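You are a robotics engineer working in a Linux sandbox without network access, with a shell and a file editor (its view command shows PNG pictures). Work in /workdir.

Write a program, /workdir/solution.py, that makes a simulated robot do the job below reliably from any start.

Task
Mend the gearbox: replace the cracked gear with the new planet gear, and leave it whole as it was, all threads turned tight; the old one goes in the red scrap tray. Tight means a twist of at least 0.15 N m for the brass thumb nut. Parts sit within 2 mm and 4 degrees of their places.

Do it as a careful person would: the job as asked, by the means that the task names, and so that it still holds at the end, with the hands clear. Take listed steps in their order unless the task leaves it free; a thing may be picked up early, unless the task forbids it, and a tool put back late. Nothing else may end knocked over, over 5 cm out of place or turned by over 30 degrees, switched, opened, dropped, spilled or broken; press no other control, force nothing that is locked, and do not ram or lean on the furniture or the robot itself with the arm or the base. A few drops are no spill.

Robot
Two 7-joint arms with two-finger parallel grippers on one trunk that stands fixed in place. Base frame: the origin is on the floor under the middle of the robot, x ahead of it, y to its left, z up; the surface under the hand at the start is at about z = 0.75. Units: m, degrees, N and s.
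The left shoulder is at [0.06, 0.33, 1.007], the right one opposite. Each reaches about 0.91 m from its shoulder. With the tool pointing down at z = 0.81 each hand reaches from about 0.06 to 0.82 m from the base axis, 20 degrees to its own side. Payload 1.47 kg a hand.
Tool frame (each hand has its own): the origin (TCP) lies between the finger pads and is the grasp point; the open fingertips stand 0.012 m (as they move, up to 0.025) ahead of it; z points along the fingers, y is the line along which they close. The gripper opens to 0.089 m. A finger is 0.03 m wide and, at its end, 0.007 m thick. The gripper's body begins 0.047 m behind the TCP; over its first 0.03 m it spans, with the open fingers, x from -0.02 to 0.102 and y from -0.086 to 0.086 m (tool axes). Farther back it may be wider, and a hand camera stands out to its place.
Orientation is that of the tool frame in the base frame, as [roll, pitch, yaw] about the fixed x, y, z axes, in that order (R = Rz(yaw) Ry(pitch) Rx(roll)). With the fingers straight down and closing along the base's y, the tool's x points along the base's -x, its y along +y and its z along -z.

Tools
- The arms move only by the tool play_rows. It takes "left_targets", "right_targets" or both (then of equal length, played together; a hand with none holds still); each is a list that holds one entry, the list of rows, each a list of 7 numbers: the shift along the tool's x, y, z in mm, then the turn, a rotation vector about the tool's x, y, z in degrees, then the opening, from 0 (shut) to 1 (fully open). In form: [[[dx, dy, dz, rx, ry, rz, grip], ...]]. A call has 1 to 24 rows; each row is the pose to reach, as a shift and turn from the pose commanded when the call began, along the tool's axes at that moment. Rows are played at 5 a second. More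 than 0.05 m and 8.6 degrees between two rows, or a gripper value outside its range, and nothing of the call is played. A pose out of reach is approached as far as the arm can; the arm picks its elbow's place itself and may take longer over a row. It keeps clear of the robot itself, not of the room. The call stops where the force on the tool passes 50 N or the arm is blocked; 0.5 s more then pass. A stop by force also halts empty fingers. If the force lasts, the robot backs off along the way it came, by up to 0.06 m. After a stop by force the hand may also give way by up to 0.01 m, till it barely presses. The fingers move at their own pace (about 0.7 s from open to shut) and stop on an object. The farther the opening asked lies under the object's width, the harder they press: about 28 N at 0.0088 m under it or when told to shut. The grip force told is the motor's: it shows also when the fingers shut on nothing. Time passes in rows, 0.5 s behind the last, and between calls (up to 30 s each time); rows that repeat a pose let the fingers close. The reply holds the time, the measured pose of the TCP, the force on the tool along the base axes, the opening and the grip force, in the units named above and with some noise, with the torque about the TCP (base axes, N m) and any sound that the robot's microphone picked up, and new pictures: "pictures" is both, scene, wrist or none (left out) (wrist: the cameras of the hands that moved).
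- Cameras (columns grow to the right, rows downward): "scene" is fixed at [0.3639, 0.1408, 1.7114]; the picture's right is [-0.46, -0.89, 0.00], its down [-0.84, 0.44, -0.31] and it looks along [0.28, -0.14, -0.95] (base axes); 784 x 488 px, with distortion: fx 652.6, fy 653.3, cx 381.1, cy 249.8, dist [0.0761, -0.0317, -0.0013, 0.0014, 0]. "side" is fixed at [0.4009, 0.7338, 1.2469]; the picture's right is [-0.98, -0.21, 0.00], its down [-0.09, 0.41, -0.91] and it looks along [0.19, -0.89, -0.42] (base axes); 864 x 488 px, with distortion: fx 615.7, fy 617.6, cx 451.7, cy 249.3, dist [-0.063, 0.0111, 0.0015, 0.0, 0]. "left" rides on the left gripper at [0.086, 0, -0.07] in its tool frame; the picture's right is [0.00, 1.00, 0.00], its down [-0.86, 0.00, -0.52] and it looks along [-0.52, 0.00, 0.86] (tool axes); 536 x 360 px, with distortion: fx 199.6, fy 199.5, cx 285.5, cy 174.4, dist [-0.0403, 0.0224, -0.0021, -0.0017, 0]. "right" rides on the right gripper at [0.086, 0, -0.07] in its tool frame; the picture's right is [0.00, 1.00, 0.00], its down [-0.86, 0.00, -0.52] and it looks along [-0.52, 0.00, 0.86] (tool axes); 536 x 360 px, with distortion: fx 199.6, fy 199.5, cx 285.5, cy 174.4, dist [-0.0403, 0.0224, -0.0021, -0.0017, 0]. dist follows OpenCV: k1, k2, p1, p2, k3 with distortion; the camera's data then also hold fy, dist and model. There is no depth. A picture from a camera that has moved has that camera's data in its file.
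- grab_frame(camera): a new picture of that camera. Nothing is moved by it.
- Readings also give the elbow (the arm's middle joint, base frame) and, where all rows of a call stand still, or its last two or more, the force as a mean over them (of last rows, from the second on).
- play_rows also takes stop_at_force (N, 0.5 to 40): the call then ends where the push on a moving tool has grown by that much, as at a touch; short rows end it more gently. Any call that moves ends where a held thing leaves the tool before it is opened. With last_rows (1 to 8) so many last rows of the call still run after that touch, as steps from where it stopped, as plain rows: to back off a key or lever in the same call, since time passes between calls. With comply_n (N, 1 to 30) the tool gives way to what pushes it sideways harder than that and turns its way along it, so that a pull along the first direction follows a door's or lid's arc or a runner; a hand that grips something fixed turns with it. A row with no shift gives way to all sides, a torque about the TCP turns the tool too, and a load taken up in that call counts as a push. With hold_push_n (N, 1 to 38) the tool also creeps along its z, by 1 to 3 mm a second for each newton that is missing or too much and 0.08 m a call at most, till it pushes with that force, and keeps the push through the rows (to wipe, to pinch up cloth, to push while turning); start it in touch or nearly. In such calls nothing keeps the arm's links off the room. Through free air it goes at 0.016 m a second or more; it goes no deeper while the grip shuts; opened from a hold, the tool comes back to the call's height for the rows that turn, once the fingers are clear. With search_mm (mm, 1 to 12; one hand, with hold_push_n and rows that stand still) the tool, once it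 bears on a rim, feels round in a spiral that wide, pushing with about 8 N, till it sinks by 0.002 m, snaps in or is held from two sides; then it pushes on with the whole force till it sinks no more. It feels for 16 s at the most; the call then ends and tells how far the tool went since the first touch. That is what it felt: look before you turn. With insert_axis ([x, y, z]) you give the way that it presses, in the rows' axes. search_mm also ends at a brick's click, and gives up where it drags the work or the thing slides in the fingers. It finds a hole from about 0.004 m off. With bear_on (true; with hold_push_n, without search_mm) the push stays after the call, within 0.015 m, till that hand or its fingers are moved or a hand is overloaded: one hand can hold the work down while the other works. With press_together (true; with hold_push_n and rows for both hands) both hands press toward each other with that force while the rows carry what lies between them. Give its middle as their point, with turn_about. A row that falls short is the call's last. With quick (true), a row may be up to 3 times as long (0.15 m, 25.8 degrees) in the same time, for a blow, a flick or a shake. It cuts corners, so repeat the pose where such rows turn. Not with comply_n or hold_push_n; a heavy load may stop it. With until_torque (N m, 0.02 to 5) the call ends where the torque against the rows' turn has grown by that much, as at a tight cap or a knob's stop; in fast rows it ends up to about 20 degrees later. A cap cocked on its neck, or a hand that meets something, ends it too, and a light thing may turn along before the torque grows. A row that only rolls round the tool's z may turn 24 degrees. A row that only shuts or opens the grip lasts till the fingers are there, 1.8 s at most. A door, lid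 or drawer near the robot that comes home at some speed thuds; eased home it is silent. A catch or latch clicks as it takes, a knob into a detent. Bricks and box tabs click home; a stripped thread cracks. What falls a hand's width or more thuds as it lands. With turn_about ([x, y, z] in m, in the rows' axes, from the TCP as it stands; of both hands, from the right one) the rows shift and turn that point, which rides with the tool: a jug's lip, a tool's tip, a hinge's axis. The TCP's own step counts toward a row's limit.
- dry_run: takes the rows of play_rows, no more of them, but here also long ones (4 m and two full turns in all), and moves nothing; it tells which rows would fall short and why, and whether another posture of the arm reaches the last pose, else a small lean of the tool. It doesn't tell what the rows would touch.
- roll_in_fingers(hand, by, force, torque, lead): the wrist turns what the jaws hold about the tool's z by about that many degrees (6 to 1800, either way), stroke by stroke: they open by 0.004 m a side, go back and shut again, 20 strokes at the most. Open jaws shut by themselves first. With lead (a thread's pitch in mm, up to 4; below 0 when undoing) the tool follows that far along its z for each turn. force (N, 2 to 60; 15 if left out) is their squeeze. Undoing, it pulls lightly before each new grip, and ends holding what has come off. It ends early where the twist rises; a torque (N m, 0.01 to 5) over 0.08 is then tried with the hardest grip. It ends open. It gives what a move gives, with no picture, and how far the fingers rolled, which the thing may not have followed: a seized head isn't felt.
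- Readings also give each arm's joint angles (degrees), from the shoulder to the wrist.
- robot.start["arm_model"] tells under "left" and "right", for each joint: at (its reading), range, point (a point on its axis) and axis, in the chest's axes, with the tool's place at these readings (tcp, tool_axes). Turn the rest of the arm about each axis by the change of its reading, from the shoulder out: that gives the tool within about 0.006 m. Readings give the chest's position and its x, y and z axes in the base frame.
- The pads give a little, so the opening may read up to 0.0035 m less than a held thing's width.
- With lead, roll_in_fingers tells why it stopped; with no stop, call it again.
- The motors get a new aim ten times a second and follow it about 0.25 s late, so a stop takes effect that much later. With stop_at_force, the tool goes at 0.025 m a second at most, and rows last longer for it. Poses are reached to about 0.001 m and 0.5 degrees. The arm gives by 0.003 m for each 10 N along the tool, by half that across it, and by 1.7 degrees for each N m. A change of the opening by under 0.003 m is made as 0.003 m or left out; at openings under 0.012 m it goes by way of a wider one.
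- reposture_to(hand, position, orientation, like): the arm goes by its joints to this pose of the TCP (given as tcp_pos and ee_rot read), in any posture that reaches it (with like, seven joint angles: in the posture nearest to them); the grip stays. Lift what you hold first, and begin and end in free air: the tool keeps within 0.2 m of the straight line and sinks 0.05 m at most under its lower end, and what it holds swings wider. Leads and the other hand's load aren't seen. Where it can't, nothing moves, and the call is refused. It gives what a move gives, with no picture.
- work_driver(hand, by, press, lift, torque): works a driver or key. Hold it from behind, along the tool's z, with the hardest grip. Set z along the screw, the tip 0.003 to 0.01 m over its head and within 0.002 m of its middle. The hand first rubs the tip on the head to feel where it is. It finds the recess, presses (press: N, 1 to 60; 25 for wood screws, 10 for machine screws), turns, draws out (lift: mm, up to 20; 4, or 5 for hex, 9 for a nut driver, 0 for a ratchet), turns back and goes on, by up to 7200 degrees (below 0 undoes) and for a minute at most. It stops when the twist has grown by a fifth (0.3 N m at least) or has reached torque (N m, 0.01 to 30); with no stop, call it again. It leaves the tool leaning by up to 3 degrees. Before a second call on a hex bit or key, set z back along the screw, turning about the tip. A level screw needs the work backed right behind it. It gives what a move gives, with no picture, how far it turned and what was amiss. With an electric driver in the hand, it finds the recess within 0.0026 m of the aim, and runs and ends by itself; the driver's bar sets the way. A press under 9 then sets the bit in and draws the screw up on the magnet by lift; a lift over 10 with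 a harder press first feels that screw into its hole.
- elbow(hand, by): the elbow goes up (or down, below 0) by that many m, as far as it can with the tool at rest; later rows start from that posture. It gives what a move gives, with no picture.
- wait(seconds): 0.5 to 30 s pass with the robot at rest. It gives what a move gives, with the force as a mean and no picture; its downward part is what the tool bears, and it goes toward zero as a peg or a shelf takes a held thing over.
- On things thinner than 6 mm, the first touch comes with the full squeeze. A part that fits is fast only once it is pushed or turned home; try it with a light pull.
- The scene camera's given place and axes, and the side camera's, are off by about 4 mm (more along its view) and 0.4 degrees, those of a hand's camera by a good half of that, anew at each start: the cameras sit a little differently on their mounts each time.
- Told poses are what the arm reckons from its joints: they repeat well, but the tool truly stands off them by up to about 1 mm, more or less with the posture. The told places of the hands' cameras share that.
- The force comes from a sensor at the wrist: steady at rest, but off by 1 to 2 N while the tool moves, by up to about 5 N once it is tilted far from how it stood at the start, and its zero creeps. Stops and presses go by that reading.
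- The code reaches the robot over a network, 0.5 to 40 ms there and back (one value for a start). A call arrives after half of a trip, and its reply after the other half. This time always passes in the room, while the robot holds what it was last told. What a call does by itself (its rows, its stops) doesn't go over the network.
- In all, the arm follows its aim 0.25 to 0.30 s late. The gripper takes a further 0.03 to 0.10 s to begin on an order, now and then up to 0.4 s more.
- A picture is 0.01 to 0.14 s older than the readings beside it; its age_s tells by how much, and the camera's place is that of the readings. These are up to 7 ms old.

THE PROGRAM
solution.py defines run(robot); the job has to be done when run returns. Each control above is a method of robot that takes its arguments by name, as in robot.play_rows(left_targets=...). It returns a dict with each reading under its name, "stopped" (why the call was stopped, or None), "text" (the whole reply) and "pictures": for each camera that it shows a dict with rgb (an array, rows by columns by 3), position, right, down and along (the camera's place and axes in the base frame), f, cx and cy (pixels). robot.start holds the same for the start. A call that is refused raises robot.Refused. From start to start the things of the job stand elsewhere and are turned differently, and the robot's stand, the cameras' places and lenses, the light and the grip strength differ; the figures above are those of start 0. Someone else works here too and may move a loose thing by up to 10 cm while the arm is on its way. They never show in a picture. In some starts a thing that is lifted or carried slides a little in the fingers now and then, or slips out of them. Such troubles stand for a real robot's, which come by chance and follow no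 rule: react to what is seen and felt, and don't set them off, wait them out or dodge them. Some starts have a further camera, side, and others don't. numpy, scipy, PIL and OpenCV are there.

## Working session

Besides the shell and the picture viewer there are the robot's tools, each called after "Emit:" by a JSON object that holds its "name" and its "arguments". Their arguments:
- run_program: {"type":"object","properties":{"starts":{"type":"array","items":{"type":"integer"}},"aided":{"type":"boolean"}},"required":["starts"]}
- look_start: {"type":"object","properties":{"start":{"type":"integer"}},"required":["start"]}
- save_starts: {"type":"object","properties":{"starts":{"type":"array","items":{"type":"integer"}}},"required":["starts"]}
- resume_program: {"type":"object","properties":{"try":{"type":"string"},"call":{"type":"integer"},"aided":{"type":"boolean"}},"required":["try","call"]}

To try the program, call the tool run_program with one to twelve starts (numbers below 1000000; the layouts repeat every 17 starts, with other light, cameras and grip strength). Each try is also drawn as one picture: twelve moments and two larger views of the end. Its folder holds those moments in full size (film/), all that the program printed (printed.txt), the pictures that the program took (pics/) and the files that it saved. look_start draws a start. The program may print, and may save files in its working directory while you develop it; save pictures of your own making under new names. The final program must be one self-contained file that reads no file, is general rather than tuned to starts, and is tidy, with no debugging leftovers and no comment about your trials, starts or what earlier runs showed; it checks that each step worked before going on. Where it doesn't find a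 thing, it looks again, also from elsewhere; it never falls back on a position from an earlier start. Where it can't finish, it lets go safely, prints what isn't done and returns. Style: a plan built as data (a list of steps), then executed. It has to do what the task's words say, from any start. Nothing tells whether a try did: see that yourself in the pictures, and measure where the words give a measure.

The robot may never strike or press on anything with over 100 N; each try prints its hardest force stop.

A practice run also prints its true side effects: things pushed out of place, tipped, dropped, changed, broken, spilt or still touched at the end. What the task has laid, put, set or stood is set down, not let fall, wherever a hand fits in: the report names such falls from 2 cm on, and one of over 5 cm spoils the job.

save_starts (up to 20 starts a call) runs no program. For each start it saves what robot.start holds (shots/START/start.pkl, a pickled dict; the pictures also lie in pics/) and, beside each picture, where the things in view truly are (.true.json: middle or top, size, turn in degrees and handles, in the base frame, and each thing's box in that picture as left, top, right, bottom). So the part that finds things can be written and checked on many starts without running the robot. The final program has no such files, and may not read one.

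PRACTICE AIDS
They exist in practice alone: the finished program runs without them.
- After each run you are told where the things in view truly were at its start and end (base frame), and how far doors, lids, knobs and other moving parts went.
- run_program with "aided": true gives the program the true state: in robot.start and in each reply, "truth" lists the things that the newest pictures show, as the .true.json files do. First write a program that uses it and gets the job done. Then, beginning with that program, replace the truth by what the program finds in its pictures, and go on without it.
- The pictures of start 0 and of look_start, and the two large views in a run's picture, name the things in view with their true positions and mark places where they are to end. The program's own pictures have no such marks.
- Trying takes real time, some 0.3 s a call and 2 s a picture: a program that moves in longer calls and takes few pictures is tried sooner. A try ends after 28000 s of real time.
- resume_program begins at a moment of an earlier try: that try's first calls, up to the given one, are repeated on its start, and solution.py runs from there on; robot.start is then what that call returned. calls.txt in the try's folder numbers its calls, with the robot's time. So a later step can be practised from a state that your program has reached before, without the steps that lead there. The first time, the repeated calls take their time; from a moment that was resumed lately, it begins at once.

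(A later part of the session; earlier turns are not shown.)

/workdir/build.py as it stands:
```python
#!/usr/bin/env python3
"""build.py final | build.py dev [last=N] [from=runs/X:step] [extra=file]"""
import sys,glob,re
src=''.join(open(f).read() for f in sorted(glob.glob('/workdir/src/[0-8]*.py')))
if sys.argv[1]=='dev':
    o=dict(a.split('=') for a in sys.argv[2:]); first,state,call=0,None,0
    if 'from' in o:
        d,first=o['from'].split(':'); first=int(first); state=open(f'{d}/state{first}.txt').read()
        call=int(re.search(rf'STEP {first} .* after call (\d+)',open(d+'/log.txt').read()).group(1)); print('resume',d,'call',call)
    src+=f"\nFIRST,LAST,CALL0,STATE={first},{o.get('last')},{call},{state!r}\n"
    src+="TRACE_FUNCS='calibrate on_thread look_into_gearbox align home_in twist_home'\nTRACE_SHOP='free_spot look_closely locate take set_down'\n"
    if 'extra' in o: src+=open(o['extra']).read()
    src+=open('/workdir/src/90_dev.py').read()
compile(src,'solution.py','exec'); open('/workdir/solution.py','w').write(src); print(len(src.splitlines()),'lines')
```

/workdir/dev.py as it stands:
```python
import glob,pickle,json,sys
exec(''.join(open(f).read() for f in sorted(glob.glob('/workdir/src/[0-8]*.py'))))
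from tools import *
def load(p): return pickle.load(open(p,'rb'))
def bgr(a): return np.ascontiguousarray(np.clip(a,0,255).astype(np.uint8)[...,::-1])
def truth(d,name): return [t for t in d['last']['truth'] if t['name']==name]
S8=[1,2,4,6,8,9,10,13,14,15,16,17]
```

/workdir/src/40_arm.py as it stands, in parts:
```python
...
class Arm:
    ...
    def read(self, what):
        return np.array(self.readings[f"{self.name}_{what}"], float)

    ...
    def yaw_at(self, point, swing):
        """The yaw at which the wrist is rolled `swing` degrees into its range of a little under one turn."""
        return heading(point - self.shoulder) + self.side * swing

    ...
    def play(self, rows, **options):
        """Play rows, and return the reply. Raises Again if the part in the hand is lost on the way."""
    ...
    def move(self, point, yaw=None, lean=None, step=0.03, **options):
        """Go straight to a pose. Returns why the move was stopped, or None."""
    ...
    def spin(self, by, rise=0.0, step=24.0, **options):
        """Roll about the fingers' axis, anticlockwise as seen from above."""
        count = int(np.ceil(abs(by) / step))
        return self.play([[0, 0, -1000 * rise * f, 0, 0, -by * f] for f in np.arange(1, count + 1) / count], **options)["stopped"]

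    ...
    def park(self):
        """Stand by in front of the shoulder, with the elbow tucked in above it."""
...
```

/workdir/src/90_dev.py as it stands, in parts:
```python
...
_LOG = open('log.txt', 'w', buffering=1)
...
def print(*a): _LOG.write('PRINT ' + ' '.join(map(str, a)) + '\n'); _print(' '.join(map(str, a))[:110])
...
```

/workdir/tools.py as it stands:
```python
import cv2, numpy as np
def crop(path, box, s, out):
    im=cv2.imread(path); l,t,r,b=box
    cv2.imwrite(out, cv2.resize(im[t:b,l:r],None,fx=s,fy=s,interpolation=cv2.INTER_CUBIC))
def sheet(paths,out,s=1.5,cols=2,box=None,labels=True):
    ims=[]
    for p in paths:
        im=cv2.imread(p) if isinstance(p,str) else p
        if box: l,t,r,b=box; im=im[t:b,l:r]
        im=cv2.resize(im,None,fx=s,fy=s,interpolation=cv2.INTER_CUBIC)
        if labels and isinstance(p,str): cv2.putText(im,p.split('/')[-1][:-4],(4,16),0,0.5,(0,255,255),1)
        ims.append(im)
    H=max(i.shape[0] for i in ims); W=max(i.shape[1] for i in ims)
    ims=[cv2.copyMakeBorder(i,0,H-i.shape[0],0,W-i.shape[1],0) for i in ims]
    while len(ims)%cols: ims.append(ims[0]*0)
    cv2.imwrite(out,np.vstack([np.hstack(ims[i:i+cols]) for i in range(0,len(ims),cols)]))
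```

```bash
cd /workdir && wc -l src/*; cut -c1-260 runs/009_start7/log.txt | grep -v '^      truth'; head -5 runs/009_start7/calls.txt; grep -h "calibrate\|free_spot" runs/009_start{1,12}/log.txt | sed 's/.*) = //' 
```

```text
   27 src/00_head.py
  125 src/10_view.py
   62 src/20_find.py
  168 src/30_parts.py
  214 src/40_arm.py
  220 src/50_bench.py
  325 src/60_steps.py
   52 src/70_plan.py
   78 src/90_dev.py
 1271 total
STEP 0 find_gearbox[] after call 0 t0
    #1 t1 repo l n1 [] -> [380.3, 290.0, 1137.1] [-179.9, 0.2, -162.1] F[0.0, 0.0, -0.4] T0.0 w88.9 j7 -150.2 ey 0.3701 
    #2 t3 repo r n1 [] -> [380.3, -290.4, 1137.4] [179.8, 0.1, 162.3] F[0.1, 0.1, -0.1] T0.0 w88.9 j7 -150.6 ey -0.3701 
    #3 t3 grab  camera=scene || taken
  hints(cover,pic3,[550.   0. 822.],0.35) = ([640.  36. 822.]) [0.1s]
STEP 1 measure_gearbox[] after call 3 t3
    #4 t7 play l n16 [-188.3, -326.5, 247.2, 0.0, 0.2, 14.7, 0.6] -> [659.2, 37.5, 889.7] [-180.0, -0.3, -176.9] F[0.1, 0.6, -0.2] T0.01 w52.8 j7 -151.2 ey 0.2221 
    #5 t8 play l n2 [0.0, 0.0, 0.0, 0.0, 0.0, 0.0, 0.6] -> [659.4, 37.5, 890.0] [-180.0, -0.2, -176.8] F[-0.2, 0.2, 0.2] T0.01 w52.8 j7 -151.2 ey 0.2221 pictures=wrist
  hints(cover,pic5,[640.  36. 822.],0.03,0.001) = ([632.  26. 822.]) [0.0s]
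    #6 t10 play l n7 [37.6, 7.6, 0.1, 0.1, -0.2, -45.0, 0.6] -> [620.6, 42.2, 889.8] [-179.8, 0.0, -131.7] F[-0.1, 0.0, 0.1] T0.0 w52.8 j7 -108.3 ey 0.2171 
    #7 t11 play l n4 [0.0, 0.0, -0.0, 0.0, 0.0, -73.8, 0.6] -> [621.0, 41.8, 889.8] [-180.0, -0.1, -57.8] F[-0.5, 0.1, 0.4] T-0.01 w52.8 j7 -39.2 ey 0.1948 
    #8 t12 play l n1 [-0.8, -1.0, -0.2, -0.0, -0.1, 0.2, 0.6] -> [622.0, 44.0, 890.2] [-179.9, -0.1, -58.0] F[-0.5, 0.2, -0.2] T0.0 w52.8 j7 -39.6 ey 0.1959 
    #9 t13 play l n2 [0.0, 0.0, 0.0, 0.0, 0.0, 0.0, 0.6] -> [621.9, 43.8, 890.2] [-179.9, -0.1, -58.1] F[0.0, 0.1, 0.0] T0.0 w52.8 j7 -39.6 ey 0.1959 pictures=wrist
  hints(cover,pic9,[632.  26. 822.],0.03,0.001) = ([641.  30. 822.]) [0.0s]
    #10 t14 play l n4 [0.0, 0.0, -0.0, 0.0, 0.0, -75.8, 0.6] -> [622.1, 43.7, 889.9] [179.9, -0.1, 17.7] F[0.0, -0.1, -0.7] T0.01 w52.8 j7 31.2 ey 0.173 
    #11 t16 play l n6 [-0.3, 32.9, -0.0, 0.1, -0.1, -45.0, 0.6] -> [631.5, 12.8, 889.9] [-179.8, -0.1, 62.6] F[0.0, 0.5, 0.1] T0.0 w52.8 j7 76.7 ey 0.153 
    #12 t17 play l n2 [0.0, 0.0, 0.0, 0.0, 0.0, 0.0, 0.6] -> [631.2, 12.6, 889.8] [-179.9, 0.0, 62.5] F[0.1, 0.2, 0.0] T0.0 w52.8 j7 76.6 ey 0.1533 pictures=wrist
  hints(cover,pic12,[641.  30. 822.],0.03,0.001) = ([634.  34. 822.]) [0.0s]
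  calibrate(((pic5,0,[270.2 199.1]),(pic5,1,[314.1 142.3]),(pic5,2,[228.  138.1]),(pic9,0,[230.8 145.2]),(pic9,1,[273.  203.4]),(pic9,2,[315.2 147.8])),[634.  34. 845.],0.2273,0.005) = ([ 0.  0.  0. -0.  0.  0.],[635.5  30.1 846.4],-0.01182,0.277) [0.0s]
    #13 t19 play l n7 [33.6, -29.6, -0.1, -0.1, 0.0, 45.0, 0.0] -> [620.9, 55.4, 890.5] [-180.0, -0.1, 17.3] F[0.0, 0.1, 0.0] T0.0 w0.0 j7 30.1 ey 0.1779 
    #14 t21 play l n9 [0.0, 0.0, -0.0, 0.0, 0.0, 193.5, 0.0] -> [620.5, 54.9, 890.3] [179.7, 0.0, -176.3] F[-0.4, -0.2, 0.0] T0.01 w0.0 j7 -150.6 ey 0.2349 
    #15 t22 play l n1 [-0.1, 1.2, 0.3, 0.3, 0.0, -0.3, 0.0] -> [620.6, 57.0, 889.5] [-179.6, -0.2, -175.7] F[-0.3, 0.1, -0.4] T0.0 w0.0 j7 -150.7 ey 0.237 
    #16 t23 play l n2 [0.1, -0.9, 10.1, -0.4, -0.2, 0.3, 0.0] -> [621.0, 56.5, 879.2] [-180.0, -0.1, -176.2] F[0.1, 0.3, 0.0] T0.01 w0.0 j7 -150.8 ey 0.2362 stop_at_force=6
    #17 t26 play l n16 [0.5, -0.4, 15.8, 0.0, -0.1, -0.2, 0.0] -> [620.5, 55.7, 869.4] [-180.0, 0.0, -176.2] F[0.0, 0.3, 0.2] T0.01 w0.0 j7 -150.6 ey 0.2351 stop_at_force=2.5 || stopped in row 14 (left hand): the force on the tool changed by as much as was ask
    #18 t27 play l n1 [0.0, -0.0, -20.6, -0.0, 0.0, -0.0, 0.0] -> [620.4, 55.5, 889.8] [-180.0, 0.0, -176.2] F[0.4, -0.4, 0.4] T-0.01 w0.0 j7 -150.5 ey 0.237 
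  calibrate(((pic5,0,[270.2 199.1]),(pic5,1,[314.1 142.3]),(pic5,2,[228.  138.1]),(pic9,0,[230.8 145.2]),(pic9,1,[273.  203.4]),(pic9,2,[315.2 147.8])),[635.5  30.1 845.1],-0.01182,0.0003) = ([ 0.  0.  0. -0.  0.  0.],[635.5  30.1 845.1],-0.01131,0.2821) [0.0s
STEP 2 take_stock[] after call 18 t27
    #19 t29 play l n4 [0.0, -0.0, -107.3, -0.0, 0.0, 0.0, 1.0] -> [619.7, 55.3, 997.8] [-179.9, 0.1, -175.7] F[0.0, -0.1, 0.1] T0.0 w88.9 j7 -149.6 ey 0.243 
    #20 t30 play l n4 [-8.2, 96.7, 0.5, -0.1, 0.1, -3.9, 1.0] -> [620.4, 152.7, 996.6] [-179.9, 0.2, -172.1] F[0.3, -0.4, 0.0] T0.0 w88.9 j7 -155.0 ey 0.279 
    #21 t31 play l n2 [0.0, 0.0, 0.0, 0.0, 0.0, 0.0, 1.0] -> [620.7, 152.6, 996.9] [180.0, 0.2, -172.0] F[0.4, -0.3, 0.1] T0.0 w88.9 j7 -154.9 ey 0.279 pictures=wrist
    #22 t33 play l n8 [56.4, -224.8, -0.4, 0.0, 0.2, 18.8, 1.0] -> [597.0, -77.8, 996.3] [179.7, -0.2, 169.1] F[0.3, 0.0, -0.3] T0.0 w88.9 j7 -152.6 ey 0.1741 
    #23 t34 play l n2 [0.0, 0.0, 0.0, 0.0, 0.0, 0.0, 1.0] -> [596.3, -78.2, 996.6] [179.7, -0.2, 169.2] F[0.2, 0.1, 0.1] T0.0 w88.9 j7 -152.5 ey 0.1742 pictures=wrist
    #24 t36 play l n6 [-54.7, 157.4, 0.1, 0.3, -0.2, -14.4, 1.0] -> [679.5, 65.7, 997.2] [-179.8, -0.2, -176.6] F[0.0, -0.3, 0.2] T0.0 w88.9 j7 -153.0 ey 0.2309 
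    #25 t37 play l n2 [0.0, 0.0, 0.0, 0.0, 0.0, 0.0, 1.0] -> [679.5, 66.4, 996.7] [-179.9, -0.2, -176.5] F[0.1, 0.1, -0.1] T0.0 w88.9 j7 -153.0 ey 0.2309 pictures=wrist
  hints(scrap tray,pic21,[635.5  30.1 752.1],0.35) = ([ 616.7 -127.8  752.1]) [0.0s]
    #26 t39 play l n8 [61.8, -195.2, 108.0, 2.9, -15.0, 23.4, 0.4] -> [630.4, -132.9, 889.4] [179.8, 15.2, 160.1] F[0.0, -0.4, 0.1] T0.01 w35.7 j7 -154.9 ey 0.1698 
    #27 t40 play l n2 [0.0, 0.0, 0.0, 0.0, 0.0, 0.0, 0.4] -> [630.4, -132.5, 889.2] [179.9, 15.2, 160.1] F[0.4, -0.3, 0.0] T0.0 w35.7 j7 -154.9 ey 0.1698 pictures=wrist
  measure(scrap tray,pic27,[ 616.7 -127.8  752.1],0.018) = ([ 617.  -133.5  752.1],147.7) [0.0s]
  look_closely(,scrap tray,[ 616.7 -127.8  752.1]) = (pic27,True) [0.1s]
  locate(,scrap tray,(pic21,pic23,pic25)) = None [0.2s]
  hints(new gear,pic21,[635.5  30.1 752.1],0.35) = ([737.5 -79.9 752.1],[683.5  24.1 752.1],[627.5  -9.9 752.1],[613.5 378.1 752.1]) [0.0s]
    #28 t42 play l n5 [-33.3, 0.3, -122.5, 0.1, 0.0, 0.0, 0.4] -> [630.7, -131.9, 1014.6] [179.9, 15.0, 160.1] F[0.4, 0.1, -0.9] T-0.02 w35.7 j7 -157.4 ey 0.1641 
    #29 t44 repo l n1 [] -> [380.0, 289.8, 1136.5] [-179.9, -0.1, -162.3] F[0.3, -0.2, 0.0] T0.0 w35.7 j7 -150.1 ey 0.372 
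    #30 t49 play r n22 [-172.6, 209.9, 165.3, 4.9, -0.9, 161.5, 0.4] -> [608.2, -142.3, 971.8] [179.9, 3.4, 0.6] F[0.1, 0.3, -0.1] T0.0 w36.1 j7 18.2 ey -0.2789 
    #31 t52 play r n11 [118.2, -70.4, 74.8, 6.0, -1.4, 80.4, 0.4] -> [721.0, -70.5, 890.2] [-179.8, 5.1, -79.8] F[0.0, -0.2, -0.2] T0.0 w36.1 j7 96.6 ey -0.2288 
    #32 t53 play r n2 [0.0, 0.0, 0.0, 0.0, 0.0, 0.0, 0.4] -> [721.0, -70.6, 890.6] [-179.7, 5.2, -79.8] F[0.2, -0.1, 0.0] T0.0 w36.1 j7 96.5 ey -0.2291 pictures=wrist
  teeth(new gear,pic32,[749.8 -89.8 752.1]) = (8.956,0.1732) [0.0s]
  measure(new gear,pic32,[737.5 -79.9 752.1],0.018) = ([749.8 -89.8 752.1],8.956) [0.0s]
  look_closely(,new gear,[737.5 -79.9 752.1]) = (pic32,True) [0.1s]
  locate(,new gear,(pic21,pic23,pic25)) = None [0.2s]
  free_spot(,cover,(left),[605.5  30.1 752.1]) = [575.5 180.1 752.1] [0.0s]
PRINT the gearbox is mended
1 1.3 s reposture_to
2 2.8 s reposture_to
3 2.8 s grab_frame
4 6.8 s play_rows
5 7.8 s play_rows
([ 0.  0.  0. -0.  0.  0.],[586.3  80.5 844.1],0.02894,0.225) [0.0s]
([ 0.  0. -0. -0.  0.  0.],[586.3  80.5 844.2],0.02941,0.224) [0.0s]
[526.3 -69.5 751.2] [0.0s]
([-0. -0. -0. -0. -0.  0.],[636.2  29.7 840.6],-0.259,0.1557) [0.0s]
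([-0.  0. -0. -0. -0.  0.],[636.2  29.7 845.1],-0.265,0.1544) [0.0s]
[576.2 179.7 752.1] [0.0s]
```

```bash
cd /workdir && grep -n "repo" runs/009_start1/log.txt | cut -c1-250; cat > x1.py <<'E'
def dev_take_stock(shop):
    a=shop.main; R=shop.arms[1]
    def P(t): _LOG.write(f'{t} {np.round(a.tip*1000,1)}\n')
    for ax in (0,1):
        for s in (1,-1):
            for i in range(8):
                r=np.zeros(6); r[ax]=.3*s; a.play([r])
    _LOG.write('DITHER\n')
    for d in ([5,0,0],[0,5,0],[-5,0,0],[0,-5,0],[0,0,-5],[0,0,5]):
        rows=[[*(np.array(d)+amp*np.array([np.cos(k*2.4),np.sin(k*2.4),0])),0,0,0] for k,amp in enumerate(np.linspace(2,0,12))]
        a.play(rows)
    _LOG.write('PLAIN\n')
    for d in ([5,0,0],[0,5,0],[-5,0,0],[0,-5,0],[0,0,-5],[0,0,5],[0,0,-5],[0,0,5],[0,0,5],[0,0,5]):
        a.play([[*d,0,0,0]])
    _LOG.write('ELBOW\n')
    o=shop.robot.elbow(hand='right',by=0.05); _LOG.write(str(o['right_joint angles'])+str(o['right_elbow'])+'\n'); R.readings.update(o)
    R.play([np.zeros(6)]*10); R.move(R.tip+[0.2,0.15,-0.1],R.yaw); R.park()
    _LOG.write(str(R.read('joint angles'))+'\n')
E
./build.py dev from=runs/009_start7:2 last=3 extra=x1.py
```

```text
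2:    #1 t1 repo l n1 [] -> [379.7, 290.0, 1137.4] [-179.6, 0.1, -162.2] F[-0.1, 0.0, 0.0] T-0.01 w88.7 j7 -150.5 ey 0.37 
3:    #2 t3 repo r n1 [] -> [419.9, -216.4, 1089.0] [179.5, -0.4, 173.4] F[-0.2, 0.5, 0.4] T-0.01 w88.7 j7 -151.9 ey -0.3688  || the right forearm leant on something, up to 66 N | hardest press of base, trunk or arm so far: 43 N | stops so far: 1 | s
resume runs/009_start7 call 18
1293 lines
```

Emit:
{"name": "resume_program", "arguments": {"try": "runs/009_start7", "call": 18, "aided": true}}

```text
start 7: the program ran to its end; ended at 84 s after 52 calls; force stops 0; side effects: none; picture: runs/010_start7/film.png
truly, at the start (base frame, m): sun gear middle [0.636, 0.03, 0.811], turned -90.0 degrees; planet gear middle [0.666, 0.03, 0.811], turned 10.0 degrees; planet gear middle [0.749, -0.088, 0.762], turned -171.0 degrees; planet gear middle [0.621, 0.004, 0.811], turned -110.0 degrees; ring gear middle [0.636, 0.03, 0.811], turned -90.0 degrees; gearbox cover middle [0.636, 0.03, 0.826], turned -90.0 degrees; brass thumb nut middle [0.666, 0.03, 0.837], turned -90.0 degrees; brass thumb nut middle [0.621, 0.056, 0.837], turned -90.0 degrees; brass thumb nut middle [0.621, 0.004, 0.837], turned -90.0 degrees; cracked gear middle [0.621, 0.056, 0.811], turned 130.0 degrees; scrap top [0.62, -0.134, 0.756], turned 148.0 degrees; nozzle case middle [0.521, 0.365, 0.773], turned -90.0 degrees; glue stick middle [0.611, 0.365, 0.793], turned -90.0 degrees; grease pot middle [0.521, 0.445, 0.771], turned -90.0 degrees; red scrap tray middle [0.62, -0.134, 0.763], turned 148.0 degrees; cleaner bottle middle [0.611, 0.445, 0.8], turned -90.0 degrees
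truly, at the end (base frame, m): sun gear middle [0.636, 0.03, 0.811], turned -90.0 degrees; planet gear middle [0.666, 0.03, 0.811], turned 10.0 degrees; planet gear middle [0.749, -0.088, 0.762], turned -171.0 degrees; planet gear middle [0.621, 0.004, 0.811], turned -110.0 degrees; ring gear middle [0.636, 0.03, 0.811], turned -90.0 degrees; gearbox cover middle [0.636, 0.03, 0.826], turned -90.0 degrees; brass thumb nut middle [0.666, 0.03, 0.837], turned -90.0 degrees; brass thumb nut middle [0.621, 0.056, 0.837], turned -90.0 degrees; brass thumb nut middle [0.621, 0.004, 0.837], turned -90.0 degrees; cracked gear middle [0.621, 0.056, 0.811], turned 130.0 degrees; scrap top [0.62, -0.134, 0.756], turned 148.0 degrees; red scrap tray middle [0.62, -0.134, 0.763], turned 148.0 degrees; gearbox leaflet middle [0.907, 0.069, 0.885], turned -86.0 degrees; glue stick middle [0.611, 0.365, 0.793], turned -90.0 degrees; nozzle case middle [0.521, 0.365, 0.773], turned -90.0 degrees; cleaner bottle middle [0.611, 0.445, 0.8], turned -90.0 degrees
the gearbox is mended
t=84 calls=70 right elbow min -0.3701
```

```bash
cd /workdir && cut -c1-135 runs/010_start7/log.txt | sed 's/play l //; s/, 0.0, 0.0, 0.0, 0.0\]/]/' ; grep "repo r" runs/009_start1/log.txt | cut -c100-
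```

```text
STEP 2 take_stock[] after call 18 t0
    #19 t28 n1 [0.3, 0.0, 0.0] -> [620.0, 55.8, 890.1] [180.0, 0.0, -176.2] F[0.2, -0.3, -0.1] T0.0 w0.0 j7 
    #20 t29 n1 [0.3, 0.0, 0.0] -> [619.9, 55.8, 890.0] [180.0, 0.0, -176.2] F[-0.1, -0.3, 0.0] T-0.01 w0.0 j
    #21 t29 n1 [0.3, 0.0, 0.0] -> [619.9, 55.8, 890.0] [180.0, 0.0, -176.2] F[0.1, -0.1, -0.1] T-0.01 w0.0 j
    #22 t30 n1 [0.3, 0.0, 0.0] -> [619.0, 55.1, 890.1] [180.0, 0.0, -176.2] F[0.1, -0.2, 0.0] T0.0 w0.0 j7 -
    #23 t31 n1 [0.3, 0.0, 0.0] -> [618.4, 56.1, 890.3] [180.0, 0.0, -176.2] F[-0.1, -0.1, -0.3] T0.0 w0.0 j7
    #24 t31 n1 [0.3, 0.0, 0.0] -> [618.4, 56.0, 890.2] [180.0, 0.0, -176.2] F[-0.2, -0.2, -0.3] T0.0 w0.0 j7
    #25 t32 n1 [0.3, 0.0, 0.0] -> [618.4, 56.0, 890.1] [180.0, 0.0, -176.2] F[0.1, 0.1, -0.1] T-0.01 w0.0 j7
    #26 t33 n1 [0.3, 0.0, 0.0] -> [617.7, 55.4, 890.0] [180.0, 0.0, -176.2] F[0.2, 0.1, 0.2] T0.0 w0.0 j7 -1
    #27 t34 n1 [-0.3, 0.0, 0.0] -> [617.7, 55.5, 890.1] [180.0, 0.0, -176.2] F[0.1, 0.0, -0.1] T-0.01 w0.0 j
    #28 t34 n1 [-0.3, 0.0, 0.0] -> [618.8, 56.0, 890.3] [180.0, 0.0, -176.2] F[0.3, -0.1, -0.1] T0.0 w0.0 j7
    #29 t35 n1 [-0.3, 0.0, 0.0] -> [618.7, 55.8, 890.3] [180.0, 0.0, -176.2] F[0.1, -0.2, 0.0] T-0.01 w0.0 j
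    #30 t36 n1 [-0.3, 0.0, 0.0] -> [618.7, 55.8, 890.3] [180.0, 0.0, -176.2] F[0.3, -0.4, -0.1] T0.0 w0.0 j7
    #31 t36 n1 [-0.3, 0.0, 0.0] -> [618.7, 55.8, 890.3] [180.0, 0.0, -176.2] F[0.1, -0.2, 0.1] T0.0 w0.0 j7 
    #32 t37 n1 [-0.3, 0.0, 0.0] -> [619.9, 55.7, 890.1] [180.0, 0.0, -176.2] F[-0.2, -0.1, 0.0] T0.0 w0.0 j7
    #33 t38 n1 [-0.3, 0.0, 0.0] -> [619.9, 55.6, 890.4] [180.0, 0.0, -176.2] F[-0.1, 0.1, -0.3] T0.0 w0.0 j7
    #34 t39 n1 [-0.3, 0.0, 0.0] -> [619.9, 55.6, 890.3] [180.0, 0.0, -176.2] F[0.0, 0.0, -0.2] T0.0 w0.0 j7 
    #35 t39 n1 [0.0, 0.3, 0.0] -> [619.9, 55.6, 890.3] [180.0, 0.0, -176.2] F[-0.3, 0.1, -0.2] T0.0 w0.0 j7 
    #36 t40 n1 [0.0, 0.3, 0.0] -> [620.4, 57.2, 890.5] [180.0, 0.0, -176.1] F[0.2, -0.3, -0.3] T0.0 w0.0 j7 
    #37 t41 n1 [0.0, 0.3, 0.0] -> [620.3, 57.1, 890.6] [-180.0, 0.0, -176.2] F[0.5, -0.2, -0.1] T0.0 w0.0 j7
    #38 t42 n1 [0.0, 0.3, 0.0] -> [620.3, 57.1, 890.5] [-180.0, 0.0, -176.2] F[0.4, -0.2, 0.0] T0.0 w0.0 j7 
    #39 t42 n1 [0.0, 0.3, 0.0] -> [620.3, 57.1, 890.5] [-180.0, 0.0, -176.2] F[0.0, -0.1, -0.1] T0.0 w0.0 j7
    #40 t43 n1 [0.0, 0.3, 0.0] -> [620.1, 58.0, 890.5] [-180.0, 0.0, -176.2] F[-0.1, 0.0, -0.2] T0.0 w0.0 j7
    #41 t44 n1 [0.0, 0.3, 0.0] -> [619.9, 58.0, 890.3] [-180.0, 0.0, -176.2] F[0.1, -0.2, -0.2] T-0.01 w0.0 
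    #42 t44 n1 [0.0, 0.3, 0.0] -> [619.9, 58.0, 890.3] [-180.0, 0.0, -176.2] F[0.1, -0.2, -0.2] T0.0 w0.0 j7
    #43 t45 n1 [0.0, -0.3, 0.0] -> [619.9, 58.0, 890.3] [-180.0, 0.0, -176.2] F[0.2, -0.4, -0.2] T0.0 w0.0 j
    #44 t46 n1 [0.0, -0.3, 0.0] -> [619.9, 58.0, 890.3] [-180.0, 0.0, -176.2] F[0.1, -0.1, -0.3] T-0.01 w0.0
    #45 t46 n1 [0.0, -0.3, 0.0] -> [620.0, 57.1, 890.1] [-180.0, 0.0, -176.2] F[0.1, -0.2, -0.4] T-0.01 w0.0
    #46 t47 n1 [0.0, -0.3, 0.0] -> [620.2, 57.1, 890.2] [-180.0, 0.0, -176.2] F[0.3, -0.1, 0.1] T-0.01 w0.0 
    #47 t48 n1 [0.0, -0.3, 0.0] -> [620.1, 57.1, 890.3] [-180.0, 0.0, -176.2] F[0.1, 0.0, 0.0] T-0.01 w0.0 j
    #48 t49 n1 [0.0, -0.3, 0.0] -> [620.1, 57.1, 890.2] [-180.0, 0.0, -176.2] F[0.1, -0.2, -0.1] T-0.01 w0.0
    #49 t49 n1 [0.0, -0.3, 0.0] -> [619.9, 55.6, 890.1] [-180.0, 0.0, -176.2] F[0.1, 0.0, -0.3] T-0.01 w0.0 
    #50 t50 n1 [0.0, -0.3, 0.0] -> [620.0, 55.8, 890.1] [-180.0, 0.0, -176.2] F[-0.2, 0.1, -0.1] T-0.01 w0.0
DITHER
    #51 t53 n12 [5.0, 0.0, 0.0] -> [615.2, 55.5, 890.4] [-180.0, 0.0, -176.2] F[0.1, 0.0, 0.0] T0.0 w0.0 j7 
    #52 t56 n12 [0.0, 5.0, 0.0] -> [615.0, 60.5, 889.9] [-180.0, 0.0, -176.2] F[0.1, -0.1, 0.0] T0.0 w0.0 j7
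    #53 t59 n12 [-5.0, 0.0, 0.0] -> [620.1, 60.5, 890.3] [-180.0, 0.0, -176.2] F[0.5, -0.2, -0.2] T0.0 w0.0 
    #54 t62 n12 [0.0, -5.0, 0.0] -> [619.9, 55.8, 889.9] [-180.0, 0.0, -176.2] F[-0.1, -0.3, 0.2] T0.0 w0.0 
    #55 t65 n12 [0.0, 0.0, -5.0] -> [620.2, 56.3, 895.1] [-180.0, 0.0, -176.2] F[0.1, 0.0, 0.0] T-0.01 w0.0 
    #56 t68 n12 [0.0, 0.0, 5.0] -> [620.1, 55.9, 889.6] [-180.0, 0.0, -176.2] F[0.3, 0.0, 0.0] T0.0 w0.0 j7 
PLAIN
    #57 t68 n1 [5.0, 0.0, 0.0] -> [615.3, 55.1, 889.5] [-180.0, 0.0, -176.2] F[0.4, 0.2, -0.1] T0.0 w0.0 j7 
    #58 t69 n1 [0.0, 5.0, 0.0] -> [615.1, 60.4, 890.7] [-180.0, 0.0, -176.2] F[0.3, 0.1, 0.2] T-0.01 w0.0 j7
    #59 t70 n1 [-5.0, 0.0, 0.0] -> [619.7, 61.3, 889.7] [-180.0, 0.0, -176.2] F[0.2, 0.0, 0.1] T0.0 w0.0 j7 
    #60 t71 n1 [0.0, -5.0, 0.0] -> [620.3, 56.6, 889.4] [-180.0, 0.0, -176.2] F[0.2, -0.1, -0.1] T0.0 w0.0 j
    #61 t71 n1 [0.0, 0.0, -5.0] -> [620.4, 56.5, 895.1] [-180.0, 0.0, -176.2] F[0.3, 0.1, -0.1] T-0.01 w0.0 
    #62 t72 n1 [0.0, 0.0, 5.0] -> [620.4, 56.3, 890.0] [-180.0, 0.0, -176.2] F[0.0, 0.2, 0.3] T0.0 w0.0 j7 -
    #63 t73 n1 [0.0, 0.0, -5.0] -> [620.4, 56.5, 895.0] [-180.0, 0.0, -176.2] F[0.6, 0.1, -0.1] T-0.01 w0.0 
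    #64 t74 n1 [0.0, 0.0, 5.0] -> [620.5, 56.1, 889.6] [-180.0, 0.0, -176.2] F[0.2, 0.3, -0.1] T0.01 w0.0 j7
    #65 t74 n1 [0.0, 0.0, 5.0] -> [620.1, 55.5, 885.1] [-180.0, 0.0, -176.2] F[0.5, -0.1, -0.3] T0.0 w0.0 j7
    #66 t75 n1 [0.0, 0.0, 5.0] -> [619.8, 56.0, 880.3] [-180.0, 0.0, -176.2] F[0.2, 0.1, 0.1] T-0.01 w0.0 j7
ELBOW
    #67 t76 elbo r n1 [] -> [379.8, -290.1, 1137.0] [179.9, 0.1, 162.3] F[0.0, 0.0, 0.0] T-0.01 w88.9 j7 -150.5 ey -0.3701 by=0.05 || r
[19.8, -28.8, -8.8, 115.5, -4.2, 92.8, -150.5][-0.027, -0.3701, 1.289]
    #68 t78 play r n10 [0.0, 0.0, 0.0, 0.0, 0.0, 0.0, 1.0] -> [379.8, -290.1, 1137.0] [179.9, 0.1, 162.3] F[0.1, 0.0, 0.1] T0.0 w88.9 j
    #69 t81 play r n9 [-144.8, 203.6, 100.6, 0.1, -0.0, 0.0, 1.0] -> [579.4, -140.1, 1037.9] [180.0, 0.1, 162.3] F[0.3, -0.1, 0.1] T0.0
    #70 t84 repo r n1 [] -> [380.8, -289.8, 1136.9] [180.0, -0.1, 162.3] F[0.2, -0.1, 0.0] T0.0 w88.9 j7 -150.7 ey -0.368 
[  19.1  -28.4   -8.3  115.2   -3.9   93.  -150.7]
PRINT the gearbox is mended
.7 j7 -151.9 ey -0.3688  || the right forearm leant on something, up to 66 N | hardest press of base, trunk or arm so far: 43 N | stops so far: 1 | stopped (right hand): the arm was blocked; the commanded pose is now the measured one
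```

```bash
cd /workdir
cat > x1.py <<'E'
def dev_find_gearbox(shop):
    R=shop.arms[1]
    def P(t): _LOG.write(f'>> {t} {R.read("joint angles")} {R.read("elbow")}\n')
    P('start')
    def repo(like):
        try: R.readings.update(shop.robot.reposture_to(hand='right',position=R.read('tcp_pos').tolist(),orientation=R.read('ee_rot').tolist(),like=like))
        except shop.robot.Refused as e: _LOG.write(str(e)+'\n')
    q=R.read('joint angles'); repo((q+[-70,0,55,0,20,0,-10]).clip(-170,170).tolist()); P('inward')
    spot=R.shoulder+[0.34,0.04,0.11]
    R.move(spot,R.yaw_at(spot,25)); P('park')
    for k in range(2):
        w=np.array([.62,-.1,.89]); R.move(w,R.yaw_at(w,25)); P('work')
        R.move(spot,R.yaw_at(spot,25)); P('park')
        if R.read('elbow')[1]<-.345: break
    q=R.read('joint angles'); repo((q+[-70,0,55,0,20,0,-10]).clip(-170,170).tolist()); P('inward')
    R.spin(-120); P('spun')
    R.play([np.zeros(6)]*20); P('still')
E
./build.py dev last=1 extra=x1.py
```

```text
1292 lines
```

Emit:
{"name": "run_program", "arguments": {"starts": [1], "aided": true}}

```text
start 1: the program ran to its end; ended at 23 s after 9 calls; force stops 0; side effects: none; picture: runs/011_start1/film.png
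truly, at the start (base frame, m): sun gear middle [0.586, 0.08, 0.811], turned -90.0 degrees; planet gear middle [0.616, 0.08, 0.811], turned 10.0 degrees; planet gear middle [0.497, 0.144, 0.762], turned 4.0 degrees; planet gear middle [0.571, 0.054, 0.811], turned -110.0 degrees; ring gear middle [0.586, 0.08, 0.811], turned -90.0 degrees; gearbox cover middle [0.586, 0.08, 0.826], turned -90.0 degrees; brass thumb nut middle [0.616, 0.08, 0.837], turned -90.0 degrees; brass thumb nut middle [0.571, 0.106, 0.837], turned -90.0 degrees; brass thumb nut middle [0.571, 0.054, 0.837], turned -90.0 degrees; cracked gear middle [0.571, 0.106, 0.811], turned 130.0 degrees; scrap top [0.699, -0.052, 0.756], turned 94.0 degrees; nozzle case middle [0.471, 0.415, 0.773], turned -90.0 degrees; glue stick middle [0.561, 0.415, 0.793], turned -90.0 degrees; grease pot middle [0.471, 0.495, 0.771], turned -90.0 degrees; cleaner bottle middle [0.561, 0.495, 0.8], turned -90.0 degrees; red scrap tray middle [0.699, -0.052, 0.763], turned 94.0 degrees
truly, at the end (base frame, m): sun gear middle [0.586, 0.08, 0.811], turned -90.0 degrees; planet gear middle [0.616, 0.08, 0.811], turned 10.0 degrees; planet gear middle [0.497, 0.144, 0.762], turned 4.0 degrees; planet gear middle [0.571, 0.054, 0.811], turned -110.0 degrees; ring gear middle [0.586, 0.08, 0.811], turned -90.0 degrees; gearbox cover middle [0.586, 0.08, 0.826], turned -90.0 degrees; brass thumb nut middle [0.616, 0.08, 0.837], turned -90.0 degrees; brass thumb nut middle [0.571, 0.106, 0.837], turned -90.0 degrees; brass thumb nut middle [0.571, 0.054, 0.837], turned -90.0 degrees; cracked gear middle [0.571, 0.106, 0.811], turned 130.0 degrees; scrap top [0.699, -0.052, 0.756], turned 94.0 degrees; nozzle case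 middle [0.471, 0.415, 0.773], turned -90.0 degrees; glue stick middle [0.561, 0.415, 0.793], turned -90.0 degrees; grease pot middle [0.471, 0.495, 0.771], turned -90.0 degrees; cleaner bottle middle [0.561, 0.495, 0.8], turned -90.0 degrees
the gearbox is mended
t=23 calls=9 right elbow min -0.3099
```

```bash
cd /workdir && cut -c1-330 runs/011_start1/log.txt | sed 's/F\[.*j7/j7/'; python3 -c "
from dev import *
for s in range(17):
    d=load(f'shots/{s}/start.pkl'); print(s,d['right_elbow'],d['right_joint angles'][:3],end=' | ')"
```

```text
STEP 0 find_gearbox[] after call 0 t0
>> start [  52.3  -15.5  -24.8  116.6   -6.6   77.8 -150.2] [ 0.0579 -0.3687  1.302 ]
    #1 t2 repo r n1 [] -> [432.1, -164.9, 1057.9] [-179.9, 0.0, -179.9] j7 -163.7 ey -0.2961 
>> inward [ -11.4  -16.6   30.6  116.5    8.5   78.1 -163.7] [ 0.026  -0.2961  1.3011]
    #2 t4 play r n6 [32.3, -125.2, -83.9, -0.1, 0.0, 18.4, 1.0] -> [399.9, -290.7, 1141.0] [179.7, 0.1, 161.7] j7 -163.7 ey -0.288 
>> park [ -18.5  -26.1   17.8  111.8    8.    93.  -163.7] [-0.0149 -0.288   1.2921]
    #3 t7 play r n13 [-148.7, 249.0, 227.6, 0.3, 0.0, -15.6, 1.0] -> [619.7, -100.2, 913.6] [-179.9, -0.4, 176.9] j7 -144.6 ey -0.3052 
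>> work [  -0.4   32.2   29.7   86.   -16.7   66.6 -144.6] [ 0.255  -0.3052  1.231 ]
    #4 t10 play r n13 [210.5, -201.8, -226.6, -0.2, 0.0, 15.2, 1.0] -> [400.1, -291.6, 1141.5] [-179.9, 0.0, 162.0] j7 -164.2 ey -0.2871 
>> park [ -19.3  -26.    18.5  111.5    7.9   93.3 -164.2] [-0.013  -0.2871  1.2919]
    #5 t13 play r n13 [-149.9, 250.6, 226.1, -0.1, -0.0, -15.3, 1.0] -> [619.4, -98.6, 914.7] [179.9, -0.3, 177.1] j7 -143.7 ey -0.3099 
>> work [  -2.4   32.8   32.6   85.9  -18.3   66.9 -143.7] [ 0.2568 -0.3099  1.2289]
    #6 t16 play r n13 [210.5, -201.9, -226.6, 0.0, -0.0, 15.4, 1.0] -> [400.3, -291.3, 1141.5] [179.7, 0.0, 162.2] j7 -164.7 ey -0.2849 
>> park [ -20.   -26.2   18.8  111.6    8.4   93.3 -164.7] [-0.0139 -0.2849  1.2919]
    #7 t17 repo r n1 [] -> [400.2, -291.4, 1141.8] [179.8, -0.1, 162.2] j7 -169.7 ey -0.2559 
>> inward [ -33.   -28.6   27.4  111.2   12.9   94.5 -169.7] [-0.0099 -0.2559  1.2869]
    #8 t19 play r n5 [0.0, 0.0, -0.0, 0.0, 0.0, 120.0, 1.0] -> [400.2, -290.8, 1141.9] [-180.0, -0.1, 42.0] j7 -65.5 ey -0.166 
>> spun [-64.4 -41.4  43.  109.8  27.5 101.6 -65.5] [ 0.0211 -0.166   1.2521]
    #9 t23 play r n20 [0.0, 0.0, 0.0, 0.0, 0.0, 0.0, 1.0] -> [400.2, -291.0, 1141.8] [-179.9, -0.1, 42.3] j7 -65.7 ey -0.166 
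>> still [-64.3 -41.3  42.9 109.8  27.4 101.6 -65.7] [ 0.0211 -0.166   1.2521]
PRINT the gearbox is mended
0 [0.0501, -0.3939, 1.2979] [57.5, -20.4, -29.9] | 1 [0.0579, -0.3687, 1.302] [52.3, -15.5, -24.8] | 2 [0.0338, -0.368, 1.3011] [38.5, -18.4, -14.9] | 3 [0.065, -0.3662, 1.302] [56.3, -14.3, -27.5] | 4 [0.0389, -0.4312, 1.2861] [65.4, -29.0, -25.3] | 5 [0.0689, -0.371, 1.302] [61.4, -14.7, -31.9] | 6 [0.0829, -0.3169, 1.3031] [30.3, -5.0, 0.0] | 7 [0.039, -0.407, 1.2939] [60.1, -24.5, -22.1] | 8 [0.0458, -0.3561, 1.303] [46.5, -15.6, -8.6] | 9 [0.047, -0.356, 1.303] [47.0, -15.4, -9.0] | 10 [0.092, -0.386, 1.2981] [82.3, -16.9, -48.4] | 11 [0.049, -0.3438, 1.3039] [40.9, -13.6, -3.3] | 12 [0.0902, -0.415, 1.2911] [82.9, -22.4, -50.2] | 13 [0.024, -0.447, 1.278] [62.6, -33.3, -24.4] | 14 [0.0449, -0.3571, 1.303] [46.6, -15.8, -8.7] | 15 [0.065, -0.3711, 1.3023] [57.5, -15.0, -29.5] | 16 [0.0279, -0.377, 1.2991] [46.2, -20.8, -10.5] | 
```

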